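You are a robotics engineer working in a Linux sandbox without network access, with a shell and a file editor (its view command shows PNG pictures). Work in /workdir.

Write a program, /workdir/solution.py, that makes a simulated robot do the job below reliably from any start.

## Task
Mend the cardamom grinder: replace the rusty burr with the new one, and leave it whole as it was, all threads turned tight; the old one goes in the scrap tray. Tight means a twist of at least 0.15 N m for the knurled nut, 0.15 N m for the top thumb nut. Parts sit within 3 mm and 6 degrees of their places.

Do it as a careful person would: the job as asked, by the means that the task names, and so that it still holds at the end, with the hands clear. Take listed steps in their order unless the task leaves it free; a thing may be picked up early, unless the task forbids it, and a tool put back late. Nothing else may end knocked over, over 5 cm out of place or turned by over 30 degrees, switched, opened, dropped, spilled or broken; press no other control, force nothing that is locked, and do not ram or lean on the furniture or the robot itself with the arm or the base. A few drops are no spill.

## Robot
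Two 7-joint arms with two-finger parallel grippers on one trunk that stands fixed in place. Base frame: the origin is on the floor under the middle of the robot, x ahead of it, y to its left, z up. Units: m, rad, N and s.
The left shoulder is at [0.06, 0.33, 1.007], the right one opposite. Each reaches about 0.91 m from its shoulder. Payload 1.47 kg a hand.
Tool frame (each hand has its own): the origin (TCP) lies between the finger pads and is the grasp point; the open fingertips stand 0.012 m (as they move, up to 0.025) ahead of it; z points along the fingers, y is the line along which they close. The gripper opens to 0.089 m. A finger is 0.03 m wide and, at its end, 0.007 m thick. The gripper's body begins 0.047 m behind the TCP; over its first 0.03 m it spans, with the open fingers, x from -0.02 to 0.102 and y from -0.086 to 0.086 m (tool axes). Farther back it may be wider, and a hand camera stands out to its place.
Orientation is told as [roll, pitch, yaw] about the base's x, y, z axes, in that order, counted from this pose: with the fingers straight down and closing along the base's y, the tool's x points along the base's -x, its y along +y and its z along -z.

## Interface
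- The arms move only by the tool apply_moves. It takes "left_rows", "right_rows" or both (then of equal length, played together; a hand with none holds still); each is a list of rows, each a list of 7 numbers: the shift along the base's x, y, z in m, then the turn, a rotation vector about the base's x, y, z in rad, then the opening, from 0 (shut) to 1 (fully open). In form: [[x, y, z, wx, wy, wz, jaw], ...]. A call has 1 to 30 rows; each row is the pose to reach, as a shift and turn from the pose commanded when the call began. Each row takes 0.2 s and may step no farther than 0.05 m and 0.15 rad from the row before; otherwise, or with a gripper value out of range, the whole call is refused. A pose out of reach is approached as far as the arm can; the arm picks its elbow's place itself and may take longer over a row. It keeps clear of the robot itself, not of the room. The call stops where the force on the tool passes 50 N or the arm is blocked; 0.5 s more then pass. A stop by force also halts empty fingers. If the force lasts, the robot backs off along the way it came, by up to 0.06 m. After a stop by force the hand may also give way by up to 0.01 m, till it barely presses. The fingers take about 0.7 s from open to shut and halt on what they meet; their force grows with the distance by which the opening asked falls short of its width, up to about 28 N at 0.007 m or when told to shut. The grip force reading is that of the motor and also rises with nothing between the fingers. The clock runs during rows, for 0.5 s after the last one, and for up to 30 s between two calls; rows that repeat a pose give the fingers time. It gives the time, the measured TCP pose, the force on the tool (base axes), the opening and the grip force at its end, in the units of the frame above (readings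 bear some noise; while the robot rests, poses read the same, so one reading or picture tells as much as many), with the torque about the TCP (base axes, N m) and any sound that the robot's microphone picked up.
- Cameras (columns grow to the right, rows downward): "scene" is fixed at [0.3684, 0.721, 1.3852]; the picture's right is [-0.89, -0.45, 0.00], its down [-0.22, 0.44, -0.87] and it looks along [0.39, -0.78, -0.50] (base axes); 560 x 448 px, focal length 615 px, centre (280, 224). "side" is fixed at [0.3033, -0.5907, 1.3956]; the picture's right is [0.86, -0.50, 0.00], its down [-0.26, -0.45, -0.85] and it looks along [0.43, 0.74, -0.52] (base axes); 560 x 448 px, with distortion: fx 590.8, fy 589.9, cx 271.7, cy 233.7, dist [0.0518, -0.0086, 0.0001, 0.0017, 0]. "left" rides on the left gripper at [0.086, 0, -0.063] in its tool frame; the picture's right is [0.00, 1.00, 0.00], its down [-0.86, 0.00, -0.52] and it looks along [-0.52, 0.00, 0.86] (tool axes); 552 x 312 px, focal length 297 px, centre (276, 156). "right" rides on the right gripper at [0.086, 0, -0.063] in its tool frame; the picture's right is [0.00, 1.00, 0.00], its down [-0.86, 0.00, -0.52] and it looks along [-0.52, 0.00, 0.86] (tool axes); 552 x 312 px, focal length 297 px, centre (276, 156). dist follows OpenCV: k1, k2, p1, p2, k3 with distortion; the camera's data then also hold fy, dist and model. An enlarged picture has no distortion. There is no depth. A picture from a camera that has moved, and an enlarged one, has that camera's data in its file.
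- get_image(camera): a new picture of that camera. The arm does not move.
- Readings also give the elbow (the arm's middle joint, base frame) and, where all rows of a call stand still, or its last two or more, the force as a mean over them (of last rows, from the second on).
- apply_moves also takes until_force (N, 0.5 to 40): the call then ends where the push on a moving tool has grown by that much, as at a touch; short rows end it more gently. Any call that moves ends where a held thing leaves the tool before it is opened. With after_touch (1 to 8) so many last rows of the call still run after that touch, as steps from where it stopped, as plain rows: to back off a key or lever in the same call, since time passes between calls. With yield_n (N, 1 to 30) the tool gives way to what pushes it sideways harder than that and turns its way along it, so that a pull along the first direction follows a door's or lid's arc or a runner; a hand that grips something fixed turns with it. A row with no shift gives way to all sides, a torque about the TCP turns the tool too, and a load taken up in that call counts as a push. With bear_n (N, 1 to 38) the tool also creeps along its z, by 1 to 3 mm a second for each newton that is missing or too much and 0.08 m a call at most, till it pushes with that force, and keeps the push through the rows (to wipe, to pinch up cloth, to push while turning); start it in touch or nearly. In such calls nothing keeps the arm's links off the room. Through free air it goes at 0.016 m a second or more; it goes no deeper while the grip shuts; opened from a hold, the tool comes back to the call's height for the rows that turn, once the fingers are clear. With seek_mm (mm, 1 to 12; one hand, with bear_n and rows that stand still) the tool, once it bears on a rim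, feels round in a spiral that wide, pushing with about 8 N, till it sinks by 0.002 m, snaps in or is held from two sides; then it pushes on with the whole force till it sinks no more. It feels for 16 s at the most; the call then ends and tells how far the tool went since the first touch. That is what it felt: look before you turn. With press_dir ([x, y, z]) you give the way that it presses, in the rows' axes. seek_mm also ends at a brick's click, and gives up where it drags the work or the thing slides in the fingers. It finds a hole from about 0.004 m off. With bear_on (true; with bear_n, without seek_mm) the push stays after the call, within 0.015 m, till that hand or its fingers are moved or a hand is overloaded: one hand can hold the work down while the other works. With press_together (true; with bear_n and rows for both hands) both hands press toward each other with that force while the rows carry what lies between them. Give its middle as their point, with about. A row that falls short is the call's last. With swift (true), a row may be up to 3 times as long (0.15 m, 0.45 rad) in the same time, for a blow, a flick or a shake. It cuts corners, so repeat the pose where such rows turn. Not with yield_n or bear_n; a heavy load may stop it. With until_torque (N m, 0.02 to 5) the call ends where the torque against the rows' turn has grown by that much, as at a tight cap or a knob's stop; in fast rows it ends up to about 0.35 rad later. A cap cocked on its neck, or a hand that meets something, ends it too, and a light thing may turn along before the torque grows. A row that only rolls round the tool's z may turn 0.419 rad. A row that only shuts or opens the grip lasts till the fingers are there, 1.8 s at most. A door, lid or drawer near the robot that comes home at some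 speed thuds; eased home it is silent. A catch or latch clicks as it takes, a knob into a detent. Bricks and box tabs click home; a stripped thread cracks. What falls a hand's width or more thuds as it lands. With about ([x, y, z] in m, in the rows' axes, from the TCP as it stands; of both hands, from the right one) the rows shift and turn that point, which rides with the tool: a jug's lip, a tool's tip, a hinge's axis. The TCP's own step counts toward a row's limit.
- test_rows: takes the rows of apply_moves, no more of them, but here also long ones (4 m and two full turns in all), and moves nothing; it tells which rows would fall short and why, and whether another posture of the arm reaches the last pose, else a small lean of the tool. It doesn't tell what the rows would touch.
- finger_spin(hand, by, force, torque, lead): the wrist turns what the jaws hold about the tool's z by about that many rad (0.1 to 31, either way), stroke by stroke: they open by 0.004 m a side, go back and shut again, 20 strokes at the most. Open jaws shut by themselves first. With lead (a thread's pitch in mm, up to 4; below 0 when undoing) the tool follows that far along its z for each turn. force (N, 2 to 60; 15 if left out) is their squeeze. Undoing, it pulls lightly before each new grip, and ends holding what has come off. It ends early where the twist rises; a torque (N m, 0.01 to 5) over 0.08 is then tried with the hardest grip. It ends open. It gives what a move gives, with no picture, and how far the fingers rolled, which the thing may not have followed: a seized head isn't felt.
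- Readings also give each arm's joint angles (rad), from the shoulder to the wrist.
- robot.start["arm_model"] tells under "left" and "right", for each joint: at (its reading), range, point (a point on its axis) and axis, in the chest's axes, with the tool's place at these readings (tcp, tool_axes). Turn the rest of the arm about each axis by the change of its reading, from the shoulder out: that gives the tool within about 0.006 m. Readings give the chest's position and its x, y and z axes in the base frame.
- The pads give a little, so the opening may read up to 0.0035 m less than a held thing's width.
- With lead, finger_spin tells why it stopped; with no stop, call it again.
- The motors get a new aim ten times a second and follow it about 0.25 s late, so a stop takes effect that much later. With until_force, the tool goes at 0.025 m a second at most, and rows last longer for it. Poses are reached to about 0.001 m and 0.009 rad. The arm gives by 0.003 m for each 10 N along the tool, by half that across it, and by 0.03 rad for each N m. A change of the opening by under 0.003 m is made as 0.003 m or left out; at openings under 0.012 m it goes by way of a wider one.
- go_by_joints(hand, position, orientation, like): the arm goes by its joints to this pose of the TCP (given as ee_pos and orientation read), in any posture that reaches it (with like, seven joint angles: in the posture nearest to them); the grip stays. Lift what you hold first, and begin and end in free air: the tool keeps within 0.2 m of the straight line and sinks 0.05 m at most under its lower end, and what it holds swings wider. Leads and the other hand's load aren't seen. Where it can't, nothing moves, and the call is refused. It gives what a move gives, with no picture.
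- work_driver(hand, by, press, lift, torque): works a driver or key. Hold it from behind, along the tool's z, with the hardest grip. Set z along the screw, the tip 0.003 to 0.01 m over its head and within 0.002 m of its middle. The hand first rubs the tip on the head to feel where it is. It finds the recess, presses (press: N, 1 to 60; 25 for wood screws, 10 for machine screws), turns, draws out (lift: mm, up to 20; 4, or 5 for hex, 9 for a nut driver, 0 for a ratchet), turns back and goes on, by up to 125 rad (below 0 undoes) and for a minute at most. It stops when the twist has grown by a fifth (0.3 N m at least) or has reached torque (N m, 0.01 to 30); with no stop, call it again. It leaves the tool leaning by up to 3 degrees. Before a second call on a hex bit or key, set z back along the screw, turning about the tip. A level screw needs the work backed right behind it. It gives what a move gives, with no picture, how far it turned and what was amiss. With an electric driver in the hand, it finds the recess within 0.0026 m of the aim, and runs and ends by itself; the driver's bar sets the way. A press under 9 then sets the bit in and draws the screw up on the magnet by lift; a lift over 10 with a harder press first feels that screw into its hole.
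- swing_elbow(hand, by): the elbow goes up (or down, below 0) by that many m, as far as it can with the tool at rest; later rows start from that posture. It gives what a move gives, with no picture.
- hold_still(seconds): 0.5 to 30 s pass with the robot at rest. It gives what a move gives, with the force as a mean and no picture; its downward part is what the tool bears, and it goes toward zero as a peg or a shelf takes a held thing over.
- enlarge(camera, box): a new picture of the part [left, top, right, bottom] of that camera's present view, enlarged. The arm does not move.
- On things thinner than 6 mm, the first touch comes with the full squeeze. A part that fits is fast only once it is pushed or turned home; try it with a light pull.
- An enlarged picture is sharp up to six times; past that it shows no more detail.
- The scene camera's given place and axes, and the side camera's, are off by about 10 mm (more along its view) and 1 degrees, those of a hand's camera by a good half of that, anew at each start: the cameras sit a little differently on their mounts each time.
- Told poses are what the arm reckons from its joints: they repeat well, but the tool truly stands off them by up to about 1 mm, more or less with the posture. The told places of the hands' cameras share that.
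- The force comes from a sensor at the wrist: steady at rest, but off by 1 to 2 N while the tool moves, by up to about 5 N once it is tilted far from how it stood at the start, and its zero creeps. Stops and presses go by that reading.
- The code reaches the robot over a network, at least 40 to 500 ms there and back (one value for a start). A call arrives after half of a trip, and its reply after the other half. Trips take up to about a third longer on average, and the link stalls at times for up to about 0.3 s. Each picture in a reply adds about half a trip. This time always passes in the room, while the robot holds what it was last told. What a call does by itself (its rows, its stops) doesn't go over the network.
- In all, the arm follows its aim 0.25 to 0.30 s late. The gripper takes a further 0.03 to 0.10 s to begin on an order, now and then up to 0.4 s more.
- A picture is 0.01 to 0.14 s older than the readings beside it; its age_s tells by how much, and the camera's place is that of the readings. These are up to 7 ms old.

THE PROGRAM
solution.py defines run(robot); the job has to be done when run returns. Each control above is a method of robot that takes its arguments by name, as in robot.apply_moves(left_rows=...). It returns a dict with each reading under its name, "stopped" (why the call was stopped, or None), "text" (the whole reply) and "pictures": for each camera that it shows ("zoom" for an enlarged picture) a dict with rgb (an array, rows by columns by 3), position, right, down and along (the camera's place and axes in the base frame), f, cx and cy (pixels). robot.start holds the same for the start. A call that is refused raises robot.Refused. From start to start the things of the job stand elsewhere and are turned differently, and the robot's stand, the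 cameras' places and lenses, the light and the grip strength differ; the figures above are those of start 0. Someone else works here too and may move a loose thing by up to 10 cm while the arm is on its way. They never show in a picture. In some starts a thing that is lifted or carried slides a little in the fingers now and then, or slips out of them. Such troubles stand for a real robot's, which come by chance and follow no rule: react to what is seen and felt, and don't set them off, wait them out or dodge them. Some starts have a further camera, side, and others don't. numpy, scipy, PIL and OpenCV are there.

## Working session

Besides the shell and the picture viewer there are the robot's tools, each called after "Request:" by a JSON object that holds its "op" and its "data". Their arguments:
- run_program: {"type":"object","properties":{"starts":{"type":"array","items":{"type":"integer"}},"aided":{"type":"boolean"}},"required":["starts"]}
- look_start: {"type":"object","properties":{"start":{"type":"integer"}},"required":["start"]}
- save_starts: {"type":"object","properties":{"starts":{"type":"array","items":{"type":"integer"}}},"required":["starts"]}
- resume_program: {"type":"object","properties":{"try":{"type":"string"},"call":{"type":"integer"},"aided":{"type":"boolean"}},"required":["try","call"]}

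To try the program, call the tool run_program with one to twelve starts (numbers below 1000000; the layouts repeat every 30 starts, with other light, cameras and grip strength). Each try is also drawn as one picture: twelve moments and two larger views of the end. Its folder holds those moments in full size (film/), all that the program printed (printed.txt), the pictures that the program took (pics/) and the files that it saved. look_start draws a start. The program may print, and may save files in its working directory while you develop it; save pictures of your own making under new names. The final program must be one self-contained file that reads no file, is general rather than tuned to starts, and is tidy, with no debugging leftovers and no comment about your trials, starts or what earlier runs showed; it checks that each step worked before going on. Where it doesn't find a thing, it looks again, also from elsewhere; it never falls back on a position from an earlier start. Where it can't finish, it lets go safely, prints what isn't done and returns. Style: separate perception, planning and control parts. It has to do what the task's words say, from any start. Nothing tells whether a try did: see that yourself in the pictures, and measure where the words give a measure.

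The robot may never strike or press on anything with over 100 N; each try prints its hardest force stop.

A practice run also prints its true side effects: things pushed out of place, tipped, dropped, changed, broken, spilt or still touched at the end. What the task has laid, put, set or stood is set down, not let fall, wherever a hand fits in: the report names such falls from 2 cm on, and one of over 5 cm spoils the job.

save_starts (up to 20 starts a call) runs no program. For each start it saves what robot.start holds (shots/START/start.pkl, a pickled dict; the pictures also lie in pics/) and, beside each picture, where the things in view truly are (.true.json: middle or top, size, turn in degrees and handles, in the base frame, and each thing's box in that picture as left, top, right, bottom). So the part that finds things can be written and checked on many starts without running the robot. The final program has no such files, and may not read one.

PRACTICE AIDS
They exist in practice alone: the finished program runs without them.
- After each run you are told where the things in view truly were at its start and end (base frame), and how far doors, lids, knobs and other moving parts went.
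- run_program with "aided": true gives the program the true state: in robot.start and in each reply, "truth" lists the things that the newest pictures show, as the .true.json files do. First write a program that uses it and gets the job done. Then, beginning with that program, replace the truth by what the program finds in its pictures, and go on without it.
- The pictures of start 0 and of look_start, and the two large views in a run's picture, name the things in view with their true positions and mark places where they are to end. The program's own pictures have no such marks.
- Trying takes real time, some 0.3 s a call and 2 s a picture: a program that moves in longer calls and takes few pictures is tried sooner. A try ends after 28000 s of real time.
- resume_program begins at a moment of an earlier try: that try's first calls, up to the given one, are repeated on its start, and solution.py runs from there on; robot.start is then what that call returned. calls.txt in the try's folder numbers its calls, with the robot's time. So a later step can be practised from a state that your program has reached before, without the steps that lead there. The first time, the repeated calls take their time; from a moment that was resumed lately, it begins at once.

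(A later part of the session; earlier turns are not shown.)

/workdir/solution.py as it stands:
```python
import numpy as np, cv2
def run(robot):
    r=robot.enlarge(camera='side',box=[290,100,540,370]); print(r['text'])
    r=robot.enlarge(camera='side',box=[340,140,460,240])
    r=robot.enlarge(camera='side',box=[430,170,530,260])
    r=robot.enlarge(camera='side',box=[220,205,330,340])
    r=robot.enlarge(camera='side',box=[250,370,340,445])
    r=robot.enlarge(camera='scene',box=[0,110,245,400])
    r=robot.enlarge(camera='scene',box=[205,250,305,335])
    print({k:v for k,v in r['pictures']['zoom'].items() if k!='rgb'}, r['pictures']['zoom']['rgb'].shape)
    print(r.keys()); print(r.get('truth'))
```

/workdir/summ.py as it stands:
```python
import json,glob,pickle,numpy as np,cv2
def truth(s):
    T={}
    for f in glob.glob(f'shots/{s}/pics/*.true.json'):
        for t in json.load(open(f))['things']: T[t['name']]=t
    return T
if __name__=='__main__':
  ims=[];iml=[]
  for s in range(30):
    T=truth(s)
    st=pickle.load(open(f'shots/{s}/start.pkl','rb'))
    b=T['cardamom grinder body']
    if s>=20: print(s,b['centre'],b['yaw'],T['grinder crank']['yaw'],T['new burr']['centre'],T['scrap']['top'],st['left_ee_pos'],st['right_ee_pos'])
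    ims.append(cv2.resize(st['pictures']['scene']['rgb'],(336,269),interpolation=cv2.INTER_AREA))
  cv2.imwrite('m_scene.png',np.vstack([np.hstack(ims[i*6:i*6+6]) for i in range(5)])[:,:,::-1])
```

Request:
{"op": "run_program", "data": {"starts": [0], "aided": true}}

```text
start 0: the program ran to its end; ended at 1 s after 7 calls; force stops 0; side effects: none; picture: runs/003_start0/film.png
truly, at the start (base frame, m): cardamom grinder body middle [0.728, 0.136, 0.82], turned -128.0 degrees; new burr middle [0.618, -0.098, 0.752], turned 57.0 degrees; grinding ring middle [0.728, 0.136, 0.816], turned -128.0 degrees; grinder hopper middle [0.728, 0.136, 0.842], turned -128.0 degrees; grinder crank middle [0.7, 0.125, 0.896], turned -158.0 degrees; knurled nut middle [0.728, 0.136, 0.876], turned -128.0 degrees; top thumb nut middle [0.728, 0.136, 0.903], turned -128.0 degrees; rusty burr middle [0.728, 0.136, 0.82], turned -128.0 degrees; scrap top [0.726, -0.079, 0.741], turned -114.0 degrees
truly, at the end (base frame, m): cardamom grinder body middle [0.728, 0.136, 0.82], turned -128.0 degrees; new burr middle [0.618, -0.098, 0.752], turned 57.0 degrees; grinding ring middle [0.728, 0.136, 0.816], turned -128.0 degrees; grinder hopper middle [0.728, 0.136, 0.842], turned -128.0 degrees; grinder crank middle [0.7, 0.125, 0.896], turned -158.0 degrees; knurled nut middle [0.728, 0.136, 0.876], turned -128.0 degrees; top thumb nut middle [0.728, 0.136, 0.903], turned -128.0 degrees; rusty burr middle [0.728, 0.136, 0.82], turned -128.0 degrees; scrap top [0.726, -0.079, 0.741], turned -114.0 degrees
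1.65 times; it has an f, cx and cy of its own
{'position': array([0.3684, 0.721 , 1.3852]), 'right': array([-0.8927, -0.4507,  0.    ]), 'down': array([-0.2232,  0.4421, -0.8688]), 'along': array([ 0.3916, -0.7755, -0.4952]), 'f': 3243.7, 'cx': 411.8, 'cy': -137.0, 'age_s': 0.043} (448, 560, 3)
dict_keys(['stopped', 'text', '5.27 times; it has an f, cx and cy of its own', 'truth', 'pictures'])
[{'name': 'cardamom grinder body', 'centre': [0.728, 0.136, 0.82], 'size': [0.136, 0.136, 0.166], 'yaw': -128.0, 'tilt': 0, 'foot_top_z': [0.737, 0.903]}, {'name': 'new burr', 'centre': [0.618, -0.098, 0.752], 'size': [0.029, 0.029, 0.031], 'yaw': 57.0, 'tilt': 0, 'foot_top_z': [0.737, 0.768]}, {'name': 'grinding ring', 'centre': [0.728, 0.136, 0.816], 'size': [0.046, 0.046, 0.022], 'yaw': -128.0, 'tilt': 0, 'foot_top_z': [0.805, 0.827]}, {'name': 'grinder hopper', 'centre': [0.728, 0.136, 0.842], 'size': [0.086, 0.086, 0.058], 'yaw': -128.0, 'tilt': 0, 'foot_top_z': [0.813, 0.871]}, {'name': 'grinder crank', 'centre': [0.7, 0.125, 0.896], 'size': [0.083, 0.022, 0.03], 'yaw': -158.0, 'tilt': 0, 'foot_top_z': [0.881, 0.911]}, {'name': 'knurled nut', 'centre': [0.728, 0.136, 0.876], 'size': [0.034, 0.034, 0.01], 'yaw': -128.0, 'tilt': 0, 'foot_top_z': [0.871, 0.881]}, {'name': 'top thumb nut', 'centre': [0.728, 0.136, 0.903], 'size': [0.024, 0.024, 0.021], 'yaw': -128.0, 'tilt': 0, 'foot_top_z': [0.893, 0.914]}, {'name': 'rusty burr', 'centre': [0.728, 0.136, 0.82], 'size': [0.029, 0.029, 0.031], 'yaw': -128.0, 'tilt': 0, 'foot_top_z': [0.805, 0.836]}, {'name': 'scrap', 'top': [0.726, -0.079, 0.741], 'size': [0.084, 0.104], 'yaw': -114.0}]
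```

View /workdir/m_scene.png

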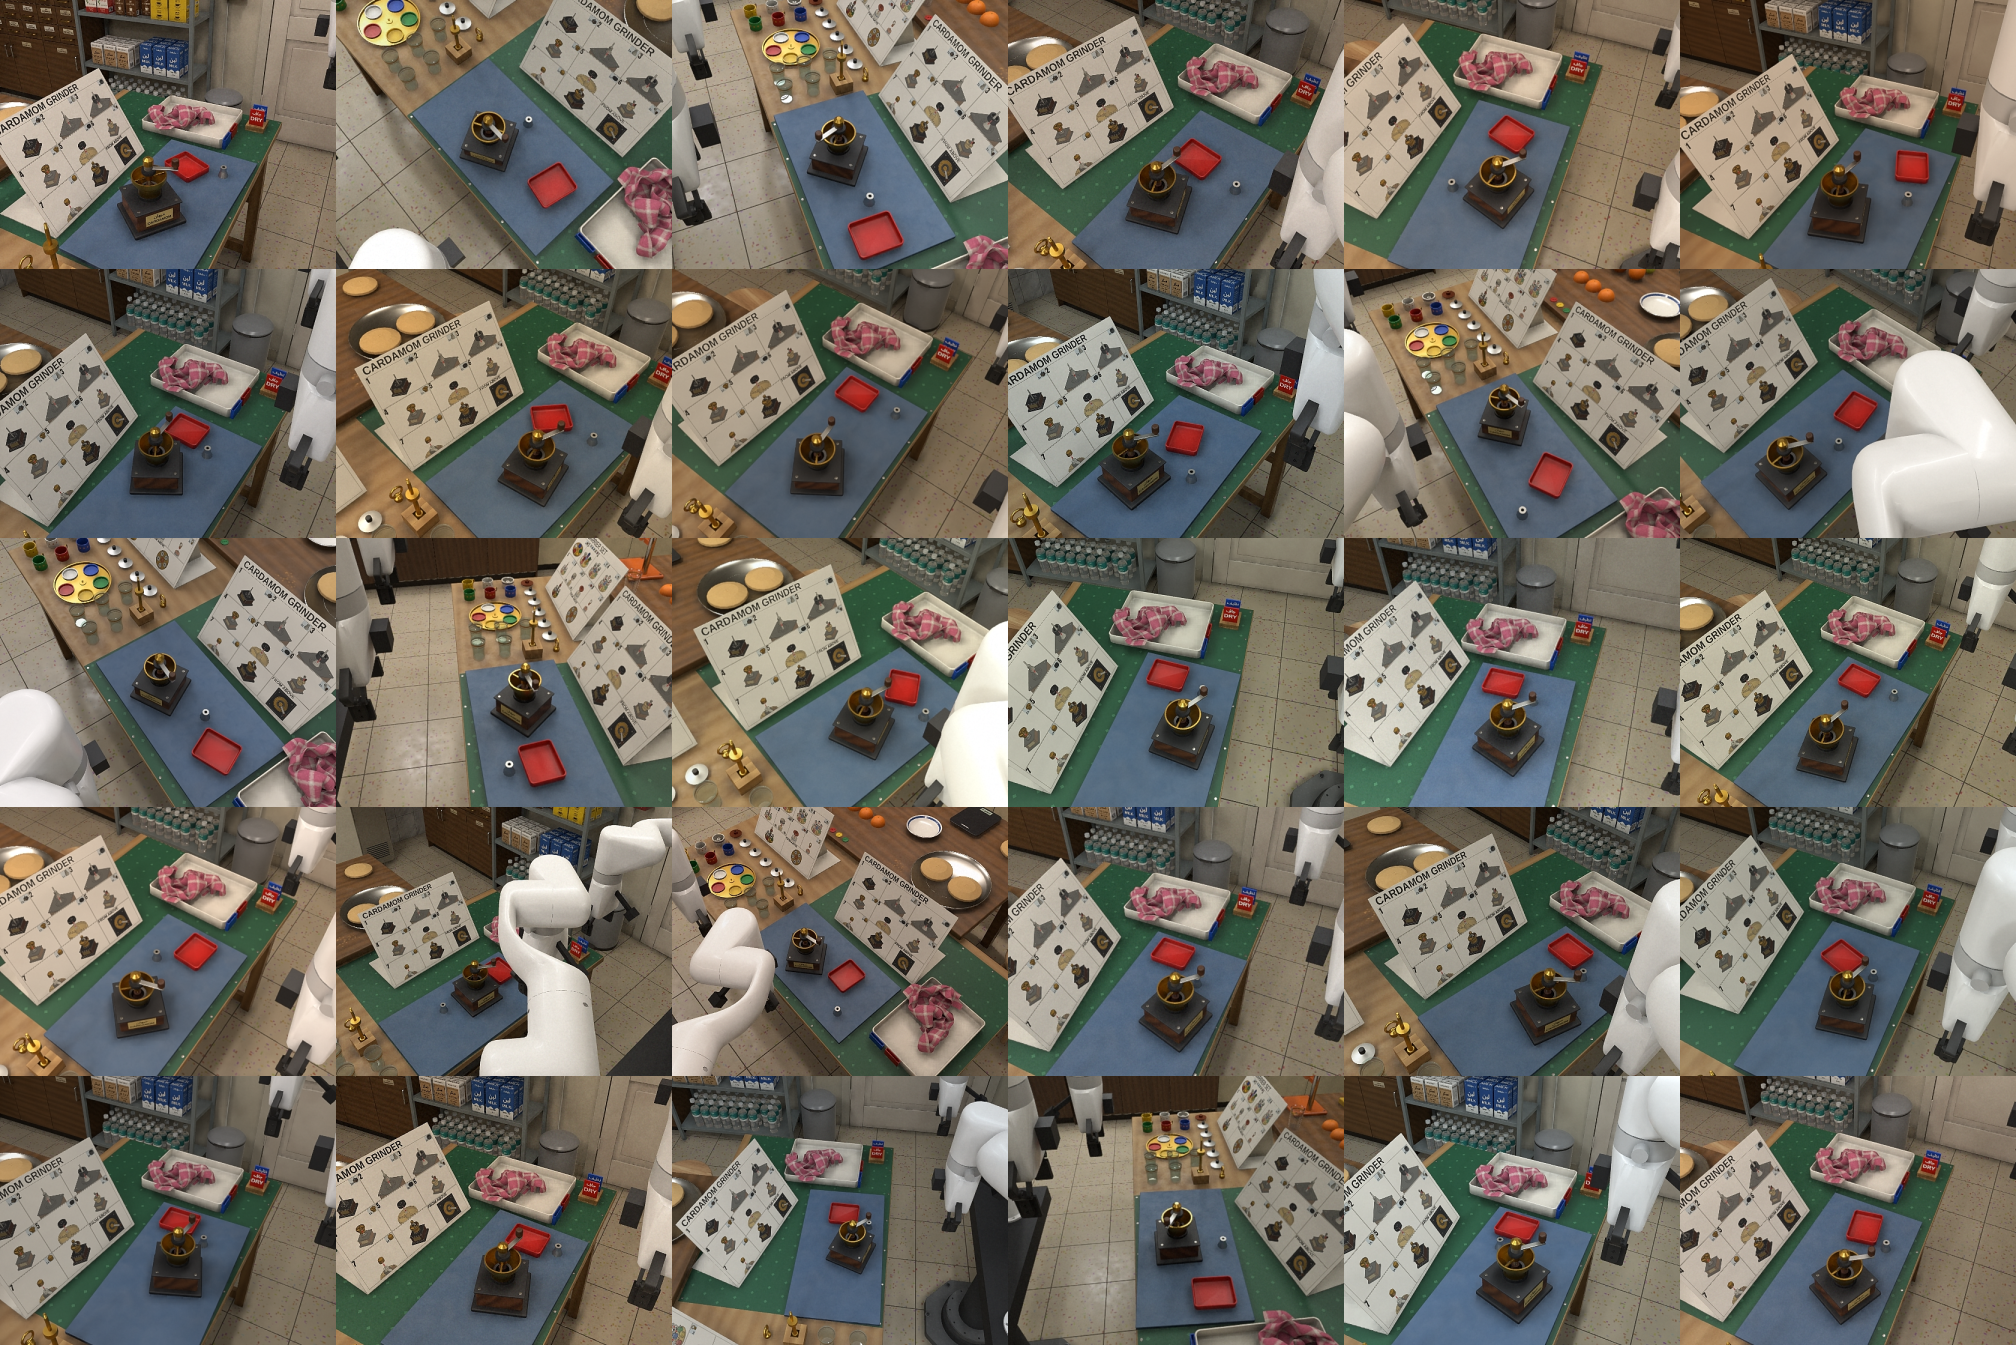

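```bash
cd /workdir; ls runs/003_start0 runs/003_start0/pics; cat > mont.py <<'E'
import sys,cv2,numpy as np
def mont(files,out,cols=3,h=448):
    ims=[cv2.imread(f) if isinstance(f,str) else f for f in files]
    ims=[cv2.resize(i,(int(i.shape[1]*h/i.shape[0]),h),interpolation=cv2.INTER_CUBIC if h>i.shape[0] else cv2.INTER_AREA) for i in ims]
    w=max(i.shape[1] for i in ims)
    rows=(len(ims)+cols-1)//cols
    M=np.zeros((rows*h,cols*w,3),np.uint8)
    for k,i in enumerate(ims):
        i=i.copy()
        if isinstance(files[k],str): cv2.putText(i,files[k].split('/')[-1],(3,12),0,.4,(0,255,255))
        M[k//cols*h:k//cols*h+h,k%cols*w:k%cols*w+i.shape[1]]=i
    cv2.imwrite(out,M)
if __name__=='__main__':
    mont(sys.argv[4:],sys.argv[1],int(sys.argv[2]),int(sys.argv[3]))
E
python3 mont.py m.png 3 448 $(ls runs/003_start0/pics/*zoom*.png | sed 5d)
```

```text
runs/003_start0:
calls.txt
film
film.png
pics
printed.txt
solution.py

runs/003_start0/pics:
000_left.json
000_left.png
000_right.json
000_right.png
000_scene.json
000_scene.png
000_side.json
000_side.png
001_zoom.json
001_zoom.png
002_zoom.json
002_zoom.png
003_zoom.json
003_zoom.png
004_zoom.json
004_zoom.png
005_zoom.json
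005_zoom.png
006_zoom.json
006_zoom.png
007_zoom.json
007_zoom.png
```

View /workdir/m.png

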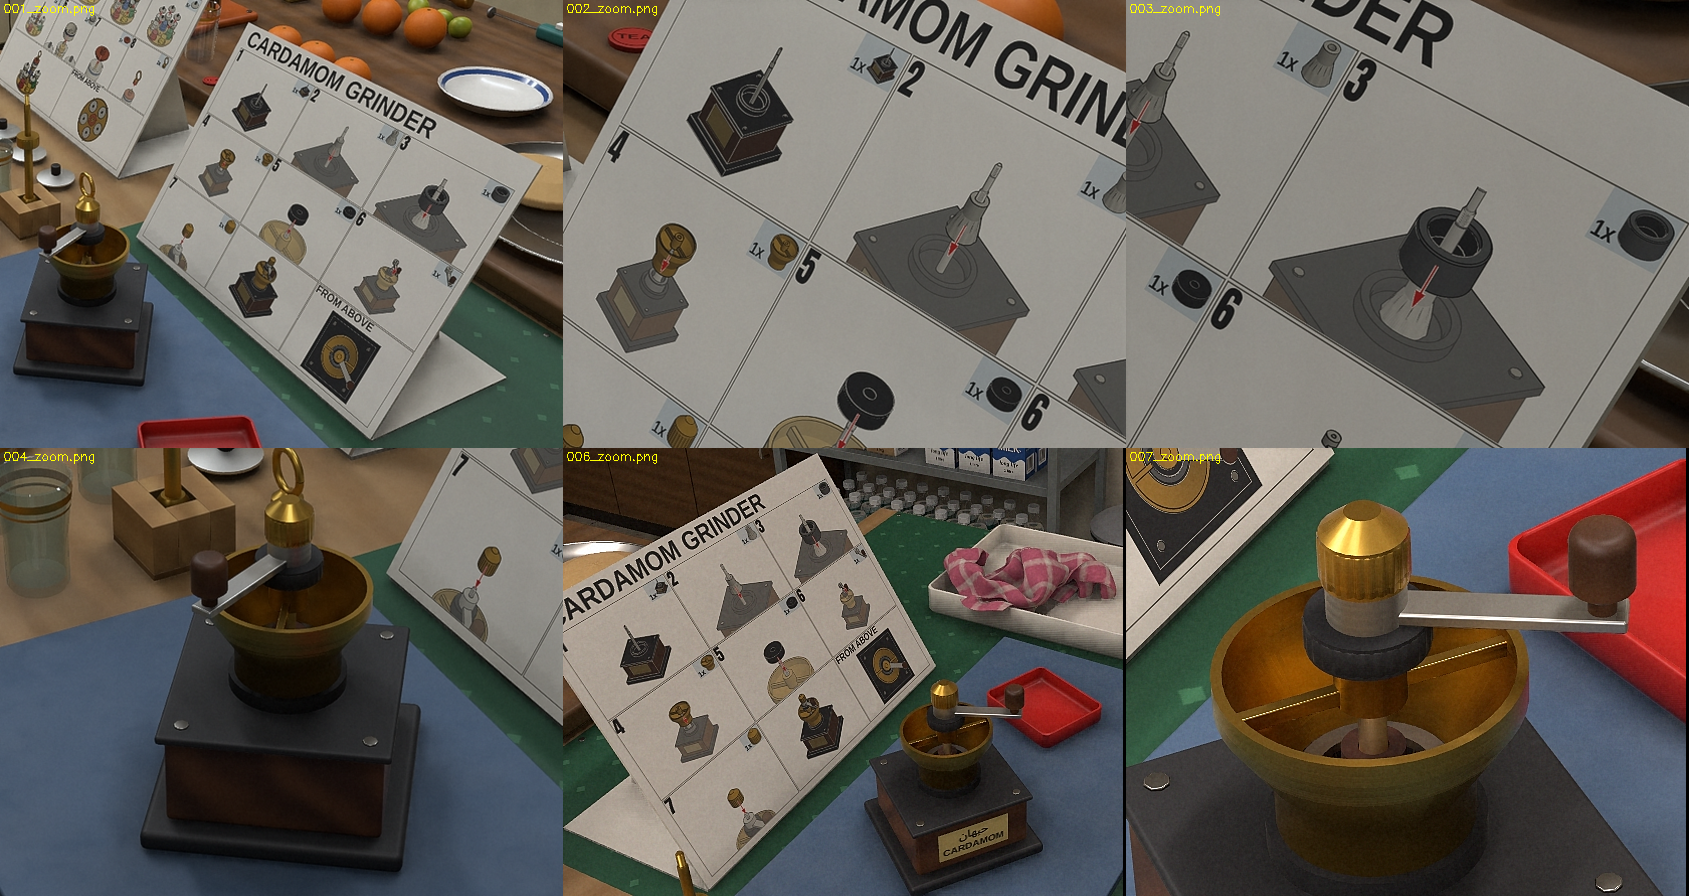

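```bash
cd /workdir; mkdir -p dev; cat > dev/lib0.py <<'E'
import numpy as np, cv2, pickle, time
from scipy.spatial.transform import Rotation as Rot
DOWN=np.diag([-1.,1.,-1.])
def rot_of(rpy): return Rot.from_euler('xyz',rpy).as_matrix()@DOWN
def rpy_of(R): return Rot.from_matrix(R@DOWN).as_euler('xyz')
def tool(yaw,lean=0.): return Rot.from_euler('yz',[-lean,yaw]).as_matrix()@DOWN
class Arm:
    def __init__(s,robot,side):
        s.robot=robot; s.side=side; s.r=robot.start
        if side+'_ee_pos' not in s.r: s.r=robot.hold_still(seconds=0.5)
        s.jaw=min(1,s.w/0.089) if s.r[side+'_finger_force']<5 else 0
    p=property(lambda s:np.array(s.r[s.side+'_ee_pos']))
    R=property(lambda s:rot_of(s.r[s.side+'_orientation']))
    F=property(lambda s:np.array(s.r[s.side+'_force']))
    M=property(lambda s:np.array(s.r[s.side+'_moment']))
    w=property(lambda s:s.r[s.side+'_grip_width'])
    q=property(lambda s:np.array(s.r[s.side+'_joint angles']))
    def show(s,tag=''):
        print(f"{tag:10s} t={s.r['time']} p={s.p} o={s.r[s.side+'_orientation']} F={s.F} M={s.M} w={s.w} g={s.r[s.side+'_finger_force']} stop={s.r['stopped']}", [l for l in s.r['text'].split('\n') if not l.startswith(('left_','right_','time','chest'))])
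    def rows(s,rows,**k):
        s.r=s.robot.apply_moves(**{s.side+'_rows':[[float(x) for x in r] for r in rows]},**k); return s.r
    def rel(s,d,w=(0,0,0),jaw=None,step=0.04,astep=0.14,hold=0,**k):
        d=np.array(d,float);w=np.array(w,float)
        if jaw is not None: s.jaw=jaw
        n=int(max(1,np.ceil(np.linalg.norm(d)/step),np.ceil(np.linalg.norm(w)/astep)))
        done=0
        while done<n:
            m=min(30-hold,n-done)
            rows=[[*(d*i/n),*(w*i/n),s.jaw] for i in range(1,m+1)]
            done+=m
            s.rows(rows+[rows[-1]]*(hold if done==n else 0),**k)
            if s.r['stopped']: break
        return s.r
    def go(s,p,R=None,**k):
        w=Rot.from_matrix(R@s.R.T).as_rotvec() if R is not None else np.zeros(3)
        return s.rel(np.array(p)-s.p,w,**k)
    def grip(s,width):
        s.jaw=min(1,width/0.089); return s.rows([[0]*6+[s.jaw]]*2)
    def spin(s,**k):
        s.r=s.robot.finger_spin(hand=s.side,**k); s.jaw=min(1,s.w/0.089) if s.r[s.side+'_finger_force']<5 else 0; return s.r
def T(r): return {t['name']:t for t in r['truth']}
def proj(pic,P):
    d=np.array(P)-pic['position']
    return np.array([pic['cx']+pic['f']*(d@pic['right'])/(d@pic['along']),pic['cy']+pic['f']*(d@pic['down'])/(d@pic['along'])])
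def handpic(a):
    R=a.R; c,s=0.8564,0.5163
    return dict(position=a.p+R@[0.086,0,-0.063],right=R@[0,1,0],down=R@[-c,0,-s],along=R@[-s,0,c],f=296.7,cx=276,cy=156)
def zoom(robot,cam,pic,P,half,W=560,H=448):
    if cam in('left','right'): W,H=552,312
    u=proj(pic,P); h=half*pic['f']/((np.array(P)-pic['position'])@pic['along']); h=min(h,H/2); w=h*W/H
    u=np.clip(u,[w,h],[W-w,H-h])
    return robot.enlarge(camera=cam,box=[int(u[0]-w),int(u[1]-h),int(u[0]+w),int(u[1]+h)])
E
cat > dev/e1.py <<'E'
def run(robot):
    a=Arm(robot,'left'); t=T(robot.start); c=np.array(t['top thumb nut']['centre'])
    t0=time.time()
    a.go([c[0]-0.05,c[1],1.02],tool(0)); a.show(); print(time.time()-t0,a.r.keys(),type(a.r['pictures']),list(a.r['pictures']),a.q)
    r=robot.get_image(camera='left'); print(r['text'],r.keys())
    a.go([c[0],c[1],0.95],tool(0)); a.show('goal %s'%c)
    a.go([c[0],c[1],0.95],tool(0)); a.show()
    a.go([c[0],c[1],0.95],tool(0)); a.show()
    for d in (0.0002,0.0002,0.0002,0.0002,-0.0002,-0.0002,-0.0002,-0.0002):
        a.rel([d,d,0]); a.show(str(d))
    r=robot.get_image(camera='left'); pic=r['pictures']['left']; print((pic['position']-a.p)@a.R,pic['along']@a.R,pic['f'])
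    zoom(robot,'left',handpic(a),c-[0,0,0.02],0.035)
    # level view
    a.go([c[0]-0.14,c[1],0.98],tool(0)); a.show()
    a.go([c[0]-0.10,c[1],0.935],tool(0,1.03)); a.show(); print(a.q)
    robot.get_image(camera='left')
    zoom(robot,'left',handpic(a),c-[0,0,0.01],0.03)
    zoom(robot,'left',handpic(a),c-[0,0,0.06],0.04)
    a.go([c[0]-0.10,c[1],1.08],tool(0,0.6)); a.show(); print(a.q)
    a.go([0.72,0.05,1.08],tool(0,0.6)); a.show(); print(a.q)
    robot.get_image(camera='left')
E
cat dev/lib0.py dev/e1.py > solution.py
```

```text
(no output)
```

Request:
{"op": "run_program", "data": {"starts": [23], "aided": true}}

```text
start 23: the program ran to its end; ended at 22 s after 23 calls; force stops 0; side effects: none; picture: runs/004_start23/film.png
truly, at the start (base frame, m): cardamom grinder body middle [0.62, 0.125, 0.82], turned -76.0 degrees; new burr middle [0.605, -0.011, 0.752], turned -50.0 degrees; grinding ring middle [0.62, 0.125, 0.816], turned -76.0 degrees; grinder hopper middle [0.62, 0.125, 0.842], turned -76.0 degrees; grinder crank middle [0.612, 0.096, 0.896], turned -106.0 degrees; knurled nut middle [0.62, 0.125, 0.876], turned -76.0 degrees; top thumb nut middle [0.62, 0.125, 0.903], turned -76.0 degrees; rusty burr middle [0.62, 0.125, 0.82], turned -76.0 degrees; scrap top [0.711, -0.03, 0.741], turned -109.0 degrees; small tea glass middle [0.56, 0.455, 0.764], turned -90.0 degrees
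truly, at the end (base frame, m): cardamom grinder body middle [0.62, 0.125, 0.82], turned -76.0 degrees; new burr middle [0.605, -0.011, 0.752], turned -50.0 degrees; grinding ring middle [0.62, 0.125, 0.816], turned -76.0 degrees; grinder hopper middle [0.62, 0.125, 0.842], turned -76.0 degrees; grinder crank middle [0.612, 0.096, 0.896], turned -106.0 degrees; knurled nut middle [0.62, 0.125, 0.876], turned -76.0 degrees; top thumb nut middle [0.62, 0.125, 0.903], turned -76.0 degrees; rusty burr middle [0.62, 0.125, 0.82], turned -76.0 degrees; scrap top [0.711, -0.03, 0.741], turned -109.0 degrees; scrap tray middle [0.711, -0.03, 0.748], turned -109.0 degrees; blue work board middle [0.659, 0.101, 0.731], turned -88.0 degrees; grinder leaflet middle [0.998, 0.059, 0.858], turned -83.0 degrees
 g=0.2 stop=None ["left joints allow a turn about the tool's z of: [0.175, -6.283]"]
0.0002     t=7.7 p=[0.6196 0.1252 0.9494] o=[0.002, 0.002, 0.0] F=[-0.2 -0.1  0.2] M=[ 0.01 -0.03  0.01] w=0.0889 g=0.0 stop=None ["left joints allow a turn about the tool's z of: [0.175, -6.283]"]
0.0002     t=8.6 p=[0.6207 0.1258 0.9497] o=[0.002, 0.002, 0.0] F=[-0.3 -0.1  0.1] M=[ 0.02 -0.03  0.01] w=0.0889 g=0.0 stop=None ["left joints allow a turn about the tool's z of: [0.175, -6.283]"]
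0.0002     t=9.5 p=[0.6206 0.1258 0.9496] o=[0.002, 0.002, 0.0] F=[-0.2 -0.1  0.2] M=[ 0.02 -0.02  0.01] w=0.0889 g=0.0 stop=None ["left joints allow a turn about the tool's z of: [0.175, -6.283]"]
-0.0002    t=10.4 p=[0.6206 0.1258 0.9496] o=[0.002, 0.002, 0.0] F=[-0.2  0.   0.1] M=[ 0.   -0.02  0.01] w=0.0889 g=0.0 stop=None ["left joints allow a turn about the tool's z of: [0.175, -6.283]"]
-0.0002    t=11.3 p=[0.6206 0.1258 0.9496] o=[0.002, 0.002, 0.0] F=[-0.2 -0.1  0.1] M=[ 0.01 -0.02  0.  ] w=0.0889 g=0.1 stop=None ["left joints allow a turn about the tool's z of: [0.175, -6.283]"]
-0.0002    t=12.2 p=[0.6196 0.1251 0.9495] o=[0.002, 0.002, 0.0] F=[-0.2 -0.1  0. ] M=[ 0.02 -0.02  0.  ] w=0.0889 g=0.0 stop=None ["left joints allow a turn about the tool's z of: [0.175, -6.283]"]
-0.0002    t=13.1 p=[0.6196 0.1252 0.9496] o=[0.002, 0.002, 0.0] F=[ 0.  -0.2  0. ] M=[0.02 0.   0.  ] w=0.0889 g=0.1 stop=None ["left joints allow a turn about the tool's z of: [0.175, -6.283]"]
[ 0.08582483  0.00062466 -0.06232735] [-0.51841117  0.00098987  0.85506858] 296.7
           t=15.2 p=[0.4797 0.1245 0.9802] o=[0.002, 0.0, 0.0] F=[-0.1  0.1  0.1] M=[-0.01 -0.02  0.  ] w=0.0889 g=0.0 stop=None ["left joints allow a turn about the tool's z of: [0.349, -5.585]"]
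           t=17.5 p=[0.5204 0.1254 0.9348] o=[0.002, -1.03, -0.007] F=[-0.4  0.9  0.1] M=[-0.07 -0.01 -0.11] w=0.0889 g=0.0 stop=None ["left joints allow a turn about the tool's z of: [2.269, -3.84]"]
[ 0.724 -0.103 -0.225  2.491 -2.025  0.487 -0.817]
           t=19.7 p=[0.5195 0.1247 1.0799] o=[-0.002, -0.6, 0.0] F=[-0.3  0.7 -0.3] M=[-0.09 -0.06 -0.05] w=0.0889 g=0.1 stop=None ["left joints allow a turn about the tool's z of: [0.873, -6.283]"]
[ 0.944 -0.314 -0.389  2.213 -0.607  0.771 -2.255]
           t=21.8 p=[0.7201 0.0505 1.0801] o=[0.0, -0.6, 0.0] F=[-0.2  0.4 -0.1] M=[-0.05 -0.01 -0.03] w=0.0889 g=0.1 stop=None ["left joints allow a turn about the tool's z of: [0.524, -6.109]"]
[ 0.801  0.482 -0.459  1.353 -0.056  0.801 -2.665]
```

```bash
cd /workdir; head -c 3500 runs/004_start23/printed.txt; ls runs/004_start23/pics | grep png | tr '\n' ' '; head -c 1500 runs/004_start23/calls.txt; python3 mont.py m.png 2 480 $(ls runs/004_start23/pics/*.png | grep -v 000_ | tail -6)
```

```text
           t=2.4 p=[0.5705 0.1251 1.0192] o=[0.003, 0.002, 0.002] F=[-0.2  0.2  0.3] M=[-0.02 -0.03  0.  ] w=0.0889 g=0.0 stop=None ["left joints allow a turn about the tool's z of: [0.175, -6.283]"]
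1.989790916442871 dict_keys(['stopped', 'text', 'time', 'left_ee_pos', 'left_orientation', 'left_force', 'left_moment', 'left_grip_width', 'left_finger_force', 'left_joint angles', 'left_elbow', 'right_ee_pos', 'right_orientation', 'right_force', 'right_moment', 'right_grip_width', 'right_finger_force', 'right_joint angles', 'right_elbow', "left joints allow a turn about the tool's z of", 'chest position', 'chest axes', 'truth', 'pictures']) <class 'dict'> [] [ 0.88   0.293 -0.586  1.573  0.164  1.33  -2.869]
taken dict_keys(['stopped', 'text', 'taken', 'truth', 'pictures'])
goal [0.62  0.125 0.903] t=4.1 p=[0.6197 0.1253 0.9503] o=[0.003, 0.002, 0.002] F=[-0.1 -0.4  0.1] M=[ 0.07 -0.02  0.01] w=0.0889 g=0.1 stop=None ["left joints allow a turn about the tool's z of: [0.175, -6.283]"]
           t=5.0 p=[0.6202 0.1245 0.9507] o=[-0.005, -0.004, 0.0] F=[-0.1  0.   0. ] M=[ 0.01 -0.02  0.  ] w=0.0889 g=0.0 stop=None ["left joints allow a turn about the tool's z of: [0.175, -6.283]"]
           t=5.9 p=[0.6196 0.1252 0.9494] o=[0.003, 0.002, 0.0] F=[-0.2 -0.1  0.3] M=[ 0.02 -0.03  0.01] w=0.0889 g=0.1 stop=None ["left joints allow a turn about the tool's z of: [0.175, -6.283]"]
0.0002     t=6.8 p=[0.6196 0.1251 0.9495] o=[0.002, 0.002, 0.0] F=[-0.1 -0.2  0.2] M=[ 0.03 -0.02  0.01] w=0.0889 g=0.2 stop=None ["left joints allow a turn about the tool's z of: [0.175, -6.283]"]
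0.0002     t=7.7 p=[0.6196 0.1252 0.9494] o=[0.002, 0.002, 0.0] F=[-0.2 -0.1  0.2] M=[ 0.01 -0.03  0.01] w=0.0889 g=0.0 stop=None ["left joints allow a turn about the tool's z of: [0.175, -6.283]"]
0.0002     t=8.6 p=[0.6207 0.1258 0.9497] o=[0.002, 0.002, 0.0] F=[-0.3 -0.1  0.1] M=[ 0.02 -0.03  0.01] w=0.0889 g=0.0 stop=None ["left joints allow a turn about the tool's z of: [0.175, -6.283]"]
0.0002     t=9.5 p=[0.6206 0.1258 0.9496] o=[0.002, 0.002, 0.0] F=[-0.2 -0.1  0.2] M=[ 0.02 -0.02  0.01] w=0.0889 g=0.0 stop=None ["left joints allow a turn about the tool's z of: [0.175, -6.283]"]
-0.0002    t=10.4 p=[0.6206 0.1258 0.9496] o=[0.002, 0.002, 0.0] F=[-0.2  0.   0.1] M=[ 0.   -0.02  0.01] w=0.0889 g=0.0 stop=None ["left joints allow a turn about the tool's z of: [0.175, -6.283]"]
-0.0002    t=11.3 p=[0.6206 0.1258 0.9496] o=[0.002, 0.002, 0.0] F=[-0.2 -0.1  0.1] M=[ 0.01 -0.02  0.  ] w=0.0889 g=0.1 stop=None ["left joints allow a turn about the tool's z of: [0.175, -6.283]"]
-0.0002    t=12.2 p=[0.6196 0.1251 0.9495] o=[0.002, 0.002, 0.0] F=[-0.2 -0.1  0. ] M=[ 0.02 -0.02  0.  ] w=0.0889 g=0.0 stop=None ["left joints allow a turn about the tool's z of: [0.175, -6.283]"]
-0.0002    t=13.1 p=[0.6196 0.1252 0.9496] o=[0.002, 0.002, 0.0] F=[ 0.  -0.2  0. ] M=[0.02 0.   0.  ] w=0.0889 g=0.1 stop=None ["left joints allow a turn about the tool's z of: [0.175, -6.283]"]
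[ 0.08582483  0.00062466 -0.06232735] [-0.51841117  0.00098987  0.85506858] 296.7
           t=15.2 p=[0.4797 0.1245 0.9802] o=[0.002, 0.0, 0.0] F=[-0.1  0.1  0.1] M=[-0.01 -0.02  0.  ] w=0.0889 g=0.0 stop=None ["left joints allow a turn about the tool's z of: [0.349, -5.585]"]
           t=17.5 p=[0.5204 0.1254 0.9348] o=[0.002, -1.03, -0.007] F=[-0.4  0.9  0.1] M=[-0.07 -0.01 -0.11] w=0.0889 g=0.0 stop=None ["left joints allow a turn about the tool's z of: [2.269, -3.84]"]
[ 0.724 -0.103 -0.225  2.491 -2.025  0.48000_left.png 000_right.png 000_scene.png 000_side.png 002_left.png 016_left.png 017_zoom.png 021_left.png 022_zoom.png 023_zoom.png 026_left.png 1 2.4 s apply_moves
2 2.6 s get_image
3 4.1 s apply_moves
4 5.0 s apply_moves
5 5.9 s apply_moves
6 6.8 s apply_moves
7 7.7 s apply_moves
8 8.6 s apply_moves
9 9.5 s apply_moves
10 10.4 s apply_moves
11 11.3 s apply_moves
12 12.2 s apply_moves
13 13.1 s apply_moves
14 13.2 s get_image
15 13.5 s enlarge
16 15.2 s apply_moves
17 17.5 s apply_moves
18 17.6 s get_image
19 17.9 s enlarge
20 18.1 s enlarge
21 19.7 s apply_moves
22 21.8 s apply_moves
23 21.9 s get_image
```

View /workdir/m.png

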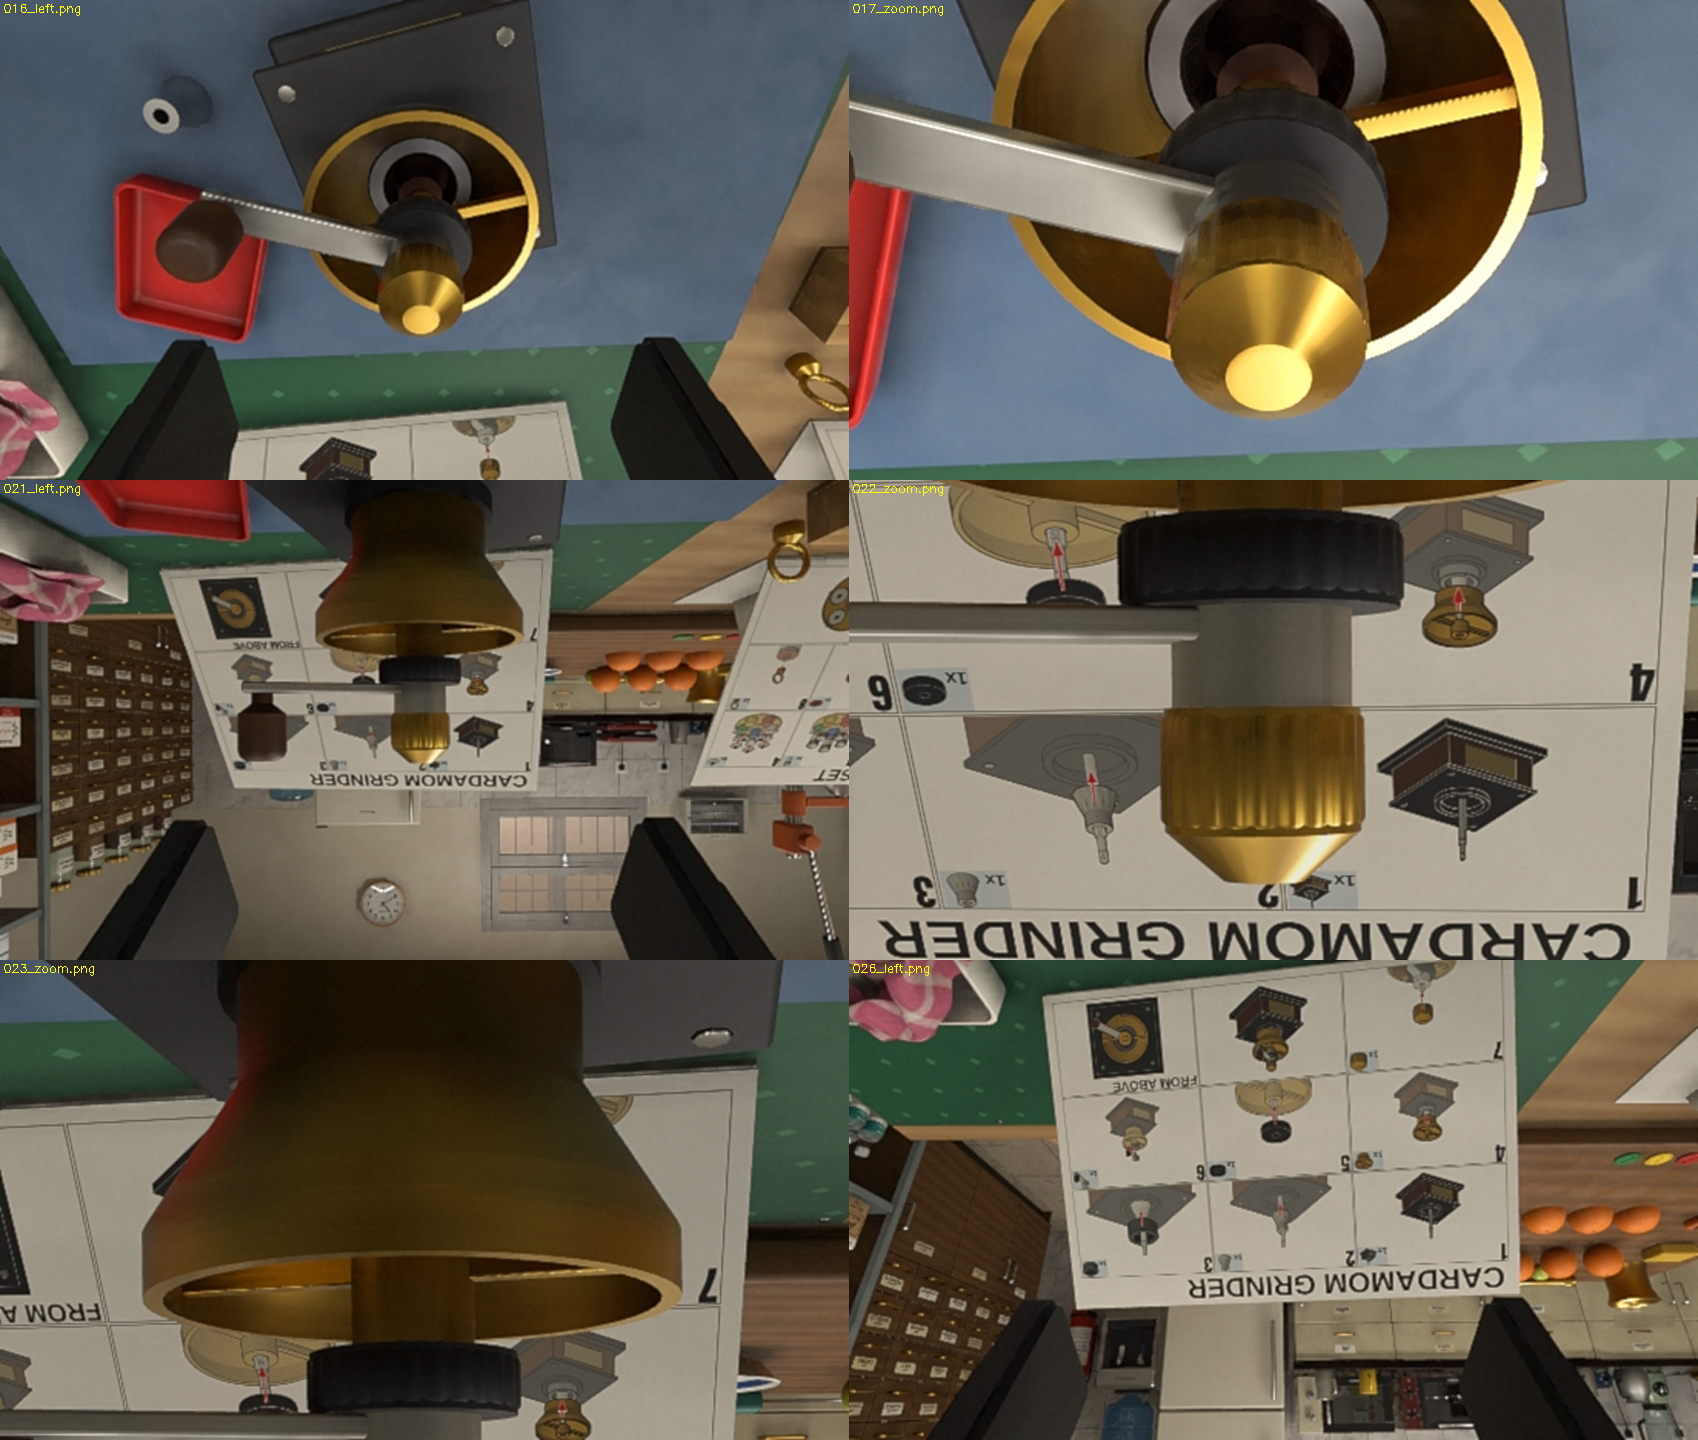

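```bash
cd /workdir
cat > dev/kin.py <<'E'
import numpy as np,pickle,sys
sys.path.insert(0,'/workdir')
from summ import truth
st=pickle.load(open('/workdir/shots/0/start.pkl','rb'))
m=st['arm_model']['left']; P=np.array(m['point'])
print([np.linalg.norm(P[3]-P[0]),np.linalg.norm(P[4]-P[3])])
def ext(p,lean,sh=(0.06,0.33,1.007)):
    r=np.hypot(p[0]-sh[0],p[1]-sh[1])-0.076*np.cos(lean)-0.247*np.sin(lean)
    z=p[2]+0.247*np.cos(lean)-0.076*np.sin(lean)-sh[2]
    return np.hypot(r,z)
for s in range(30):
    T=truth(s);c=T['top thumb nut']['centre'];b=T['new burr']['centre'];t=T['scrap']['top']
    R=(0.06,-0.33,1.007)
    print(s,'nut %.3f hop %.3f'%(ext([*c[:2],0.94],0),ext([*c[:2],0.98],0)),'burr L0 %.3f L20 %.3f L30 %.3f R0 %.3f'%(ext([*b[:2],0.78],0),ext([*b[:2],0.78],.35),ext([*b[:2],0.78],.52),ext([*b[:2],0.78],0,R)),'tray L20 %.3f L30 %.3f R0 %.3f'%(ext([*t[:2],0.79],.35),ext([*t[:2],0.79],.52),ext([*t[:2],0.79],0,R)), 'burr rel',np.round(np.array(b[:2])-c[:2],3))
E
python3 dev/kin.py
cat > dev/e2.py <<'E'
def look(a,P,half=0.03,full=False):
    if full: a.robot.get_image(camera=a.side)
    zoom(a.robot,a.side,handpic(a),P,half)
def tr(a,*names):
    t=T(a.r)
    for n in names: print('      ',t.get(n))
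def run(robot):
    a=Arm(robot,'left'); t=T(robot.start); c=np.array(t['top thumb nut']['centre'])
    side=robot.start['pictures']['side']
    yaw=np.radians(t['grinder crank']['yaw']+180)
    a.go([c[0],c[1],1.0],tool(yaw),jaw=0.5); a.show()
    a.go([c[0],c[1],0.92],tool(yaw)); a.show()
    a.grip(0); a.show('grip')
    zoom(robot,'side',side,c,0.06)
    look(a,c,0.04,True)
    for i in range(1):
        a.spin(by=-31,force=30,torque=0.5,lead=-1.5); a.show('spin'); tr(a,'top thumb nut','cardamom grinder body','grinder crank')
    zoom(robot,'side',side,c,0.06)
E
cat dev/lib0.py dev/e2.py > solution.py
```

```text
[np.float64(0.2976390431378249), np.float64(0.3510920249735104)]
0 nut 0.645 hop 0.657 burr L0 0.628 L20 0.548 L30 0.517 R0 0.529 tray L20 0.626 L30 0.594 R0 0.636 burr rel [-0.11  -0.234]
1 nut 0.599 hop 0.612 burr L0 0.700 L20 0.620 L30 0.589 R0 0.758 tray L20 0.630 L30 0.599 R0 0.612 burr rel [ 0.128 -0.025]
2 nut 0.601 hop 0.615 burr L0 0.659 L20 0.579 L30 0.548 R0 0.632 tray L20 0.606 L30 0.575 R0 0.575 burr rel [ 0.027 -0.146]
3 nut 0.595 hop 0.608 burr L0 0.496 L20 0.416 L30 0.386 R0 0.549 tray L20 0.542 L30 0.511 R0 0.652 burr rel [-0.132 -0.149]
4 nut 0.604 hop 0.617 burr L0 0.689 L20 0.609 L30 0.578 R0 0.815 tray L20 0.608 L30 0.577 R0 0.641 burr rel [0.122 0.022]
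5 nut 0.643 hop 0.656 burr L0 0.549 L20 0.469 L30 0.439 R0 0.530 tray L20 0.562 L30 0.531 R0 0.503 burr rel [-0.135 -0.116]
6 nut 0.592 hop 0.605 burr L0 0.527 L20 0.447 L30 0.417 R0 0.609 tray L20 0.545 L30 0.514 R0 0.662 burr rel [-0.08  -0.127]
7 nut 0.545 hop 0.559 burr L0 0.548 L20 0.468 L30 0.438 R0 0.533 tray L20 0.572 L30 0.540 R0 0.657 burr rel [-0.05  -0.191]
8 nut 0.613 hop 0.626 burr L0 0.656 L20 0.576 L30 0.546 R0 0.518 tray L20 0.677 L30 0.646 R0 0.648 burr rel [-0.072 -0.278]
9 nut 0.610 hop 0.623 burr L0 0.498 L20 0.418 L30 0.388 R0 0.613 tray L20 0.549 L30 0.518 R0 0.637 burr rel [-0.116 -0.091]
10 nut 0.613 hop 0.626 burr L0 0.637 L20 0.557 L30 0.527 R0 0.471 tray L20 0.622 L30 0.591 R0 0.603 burr rel [-0.105 -0.267]
11 nut 0.596 hop 0.609 burr L0 0.574 L20 0.494 L30 0.464 R0 0.679 tray L20 0.581 L30 0.550 R0 0.658 burr rel [-0.028 -0.149]
12 nut 0.603 hop 0.616 burr L0 0.674 L20 0.594 L30 0.563 R0 0.698 tray L20 0.607 L30 0.576 R0 0.621 burr rel [ 0.054 -0.145]
13 nut 0.603 hop 0.617 burr L0 0.612 L20 0.532 L30 0.501 R0 0.496 tray L20 0.592 L30 0.560 R0 0.573 burr rel [-0.072 -0.185]
14 nut 0.580 hop 0.594 burr L0 0.548 L20 0.468 L30 0.438 R0 0.532 tray L20 0.569 L30 0.538 R0 0.613 burr rel [-0.079 -0.157]
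15 nut 0.578 hop 0.592 burr L0 0.594 L20 0.514 L30 0.483 R0 0.590 tray L20 0.627 L30 0.596 R0 0.675 burr rel [-0.02  -0.157]
16 nut 0.624 hop 0.637 burr L0 0.647 L20 0.567 L30 0.537 R0 0.608 tray L20 0.674 L30 0.643 R0 0.692 burr rel [-0.019 -0.158]
17 nut 0.591 hop 0.605 burr L0 0.594 L20 0.514 L30 0.483 R0 0.570 tray L20 0.617 L30 0.586 R0 0.678 burr rel [-0.065 -0.266]
18 nut 0.604 hop 0.617 burr L0 0.685 L20 0.605 L30 0.574 R0 0.751 tray L20 0.558 L30 0.527 R0 0.638 burr rel [ 0.07  -0.172]
19 nut 0.573 hop 0.587 burr L0 0.552 L20 0.472 L30 0.442 R0 0.803 tray L20 0.550 L30 0.519 R0 0.650 burr rel [0.029 0.124]
20 nut 0.593 hop 0.607 burr L0 0.649 L20 0.569 L30 0.539 R0 0.478 tray L20 0.610 L30 0.579 R0 0.614 burr rel [-0.059 -0.24 ]
21 nut 0.591 hop 0.605 burr L0 0.621 L20 0.541 L30 0.510 R0 0.564 tray L20 0.667 L30 0.636 R0 0.637 burr rel [-0.006 -0.129]
22 nut 0.606 hop 0.619 burr L0 0.669 L20 0.589 L30 0.558 R0 0.599 tray L20 0.684 L30 0.653 R0 0.665 burr rel [ 0.016 -0.164]
23 nut 0.551 hop 0.565 burr L0 0.567 L20 0.487 L30 0.457 R0 0.556 tray L20 0.588 L30 0.557 R0 0.642 burr rel [-0.015 -0.136]
24 nut 0.558 hop 0.572 burr L0 0.580 L20 0.500 L30 0.470 R0 0.556 tray L20 0.609 L30 0.578 R0 0.625 burr rel [-0.014 -0.142]
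25 nut 0.585 hop 0.598 burr L0 0.604 L20 0.524 L30 0.493 R0 0.464 tray L20 0.592 L30 0.561 R0 0.551 burr rel [-0.073 -0.194]
26 nut 0.544 hop 0.558 burr L0 0.520 L20 0.440 L30 0.410 R0 0.532 tray L20 0.544 L30 0.513 R0 0.595 burr rel [-0.051 -0.118]
27 nut 0.557 hop 0.571 burr L0 0.660 L20 0.580 L30 0.549 R0 0.736 tray L20 0.600 L30 0.569 R0 0.604 burr rel [ 0.138 -0.01 ]
28 nut 0.551 hop 0.565 burr L0 0.660 L20 0.580 L30 0.550 R0 0.660 tray L20 0.611 L30 0.580 R0 0.615 burr rel [ 0.099 -0.122]
29 nut 0.594 hop 0.607 burr L0 0.588 L20 0.508 L30 0.477 R0 0.582 tray L20 0.598 L30 0.567 R0 0.636 burr rel [-0.049 -0.174]
```

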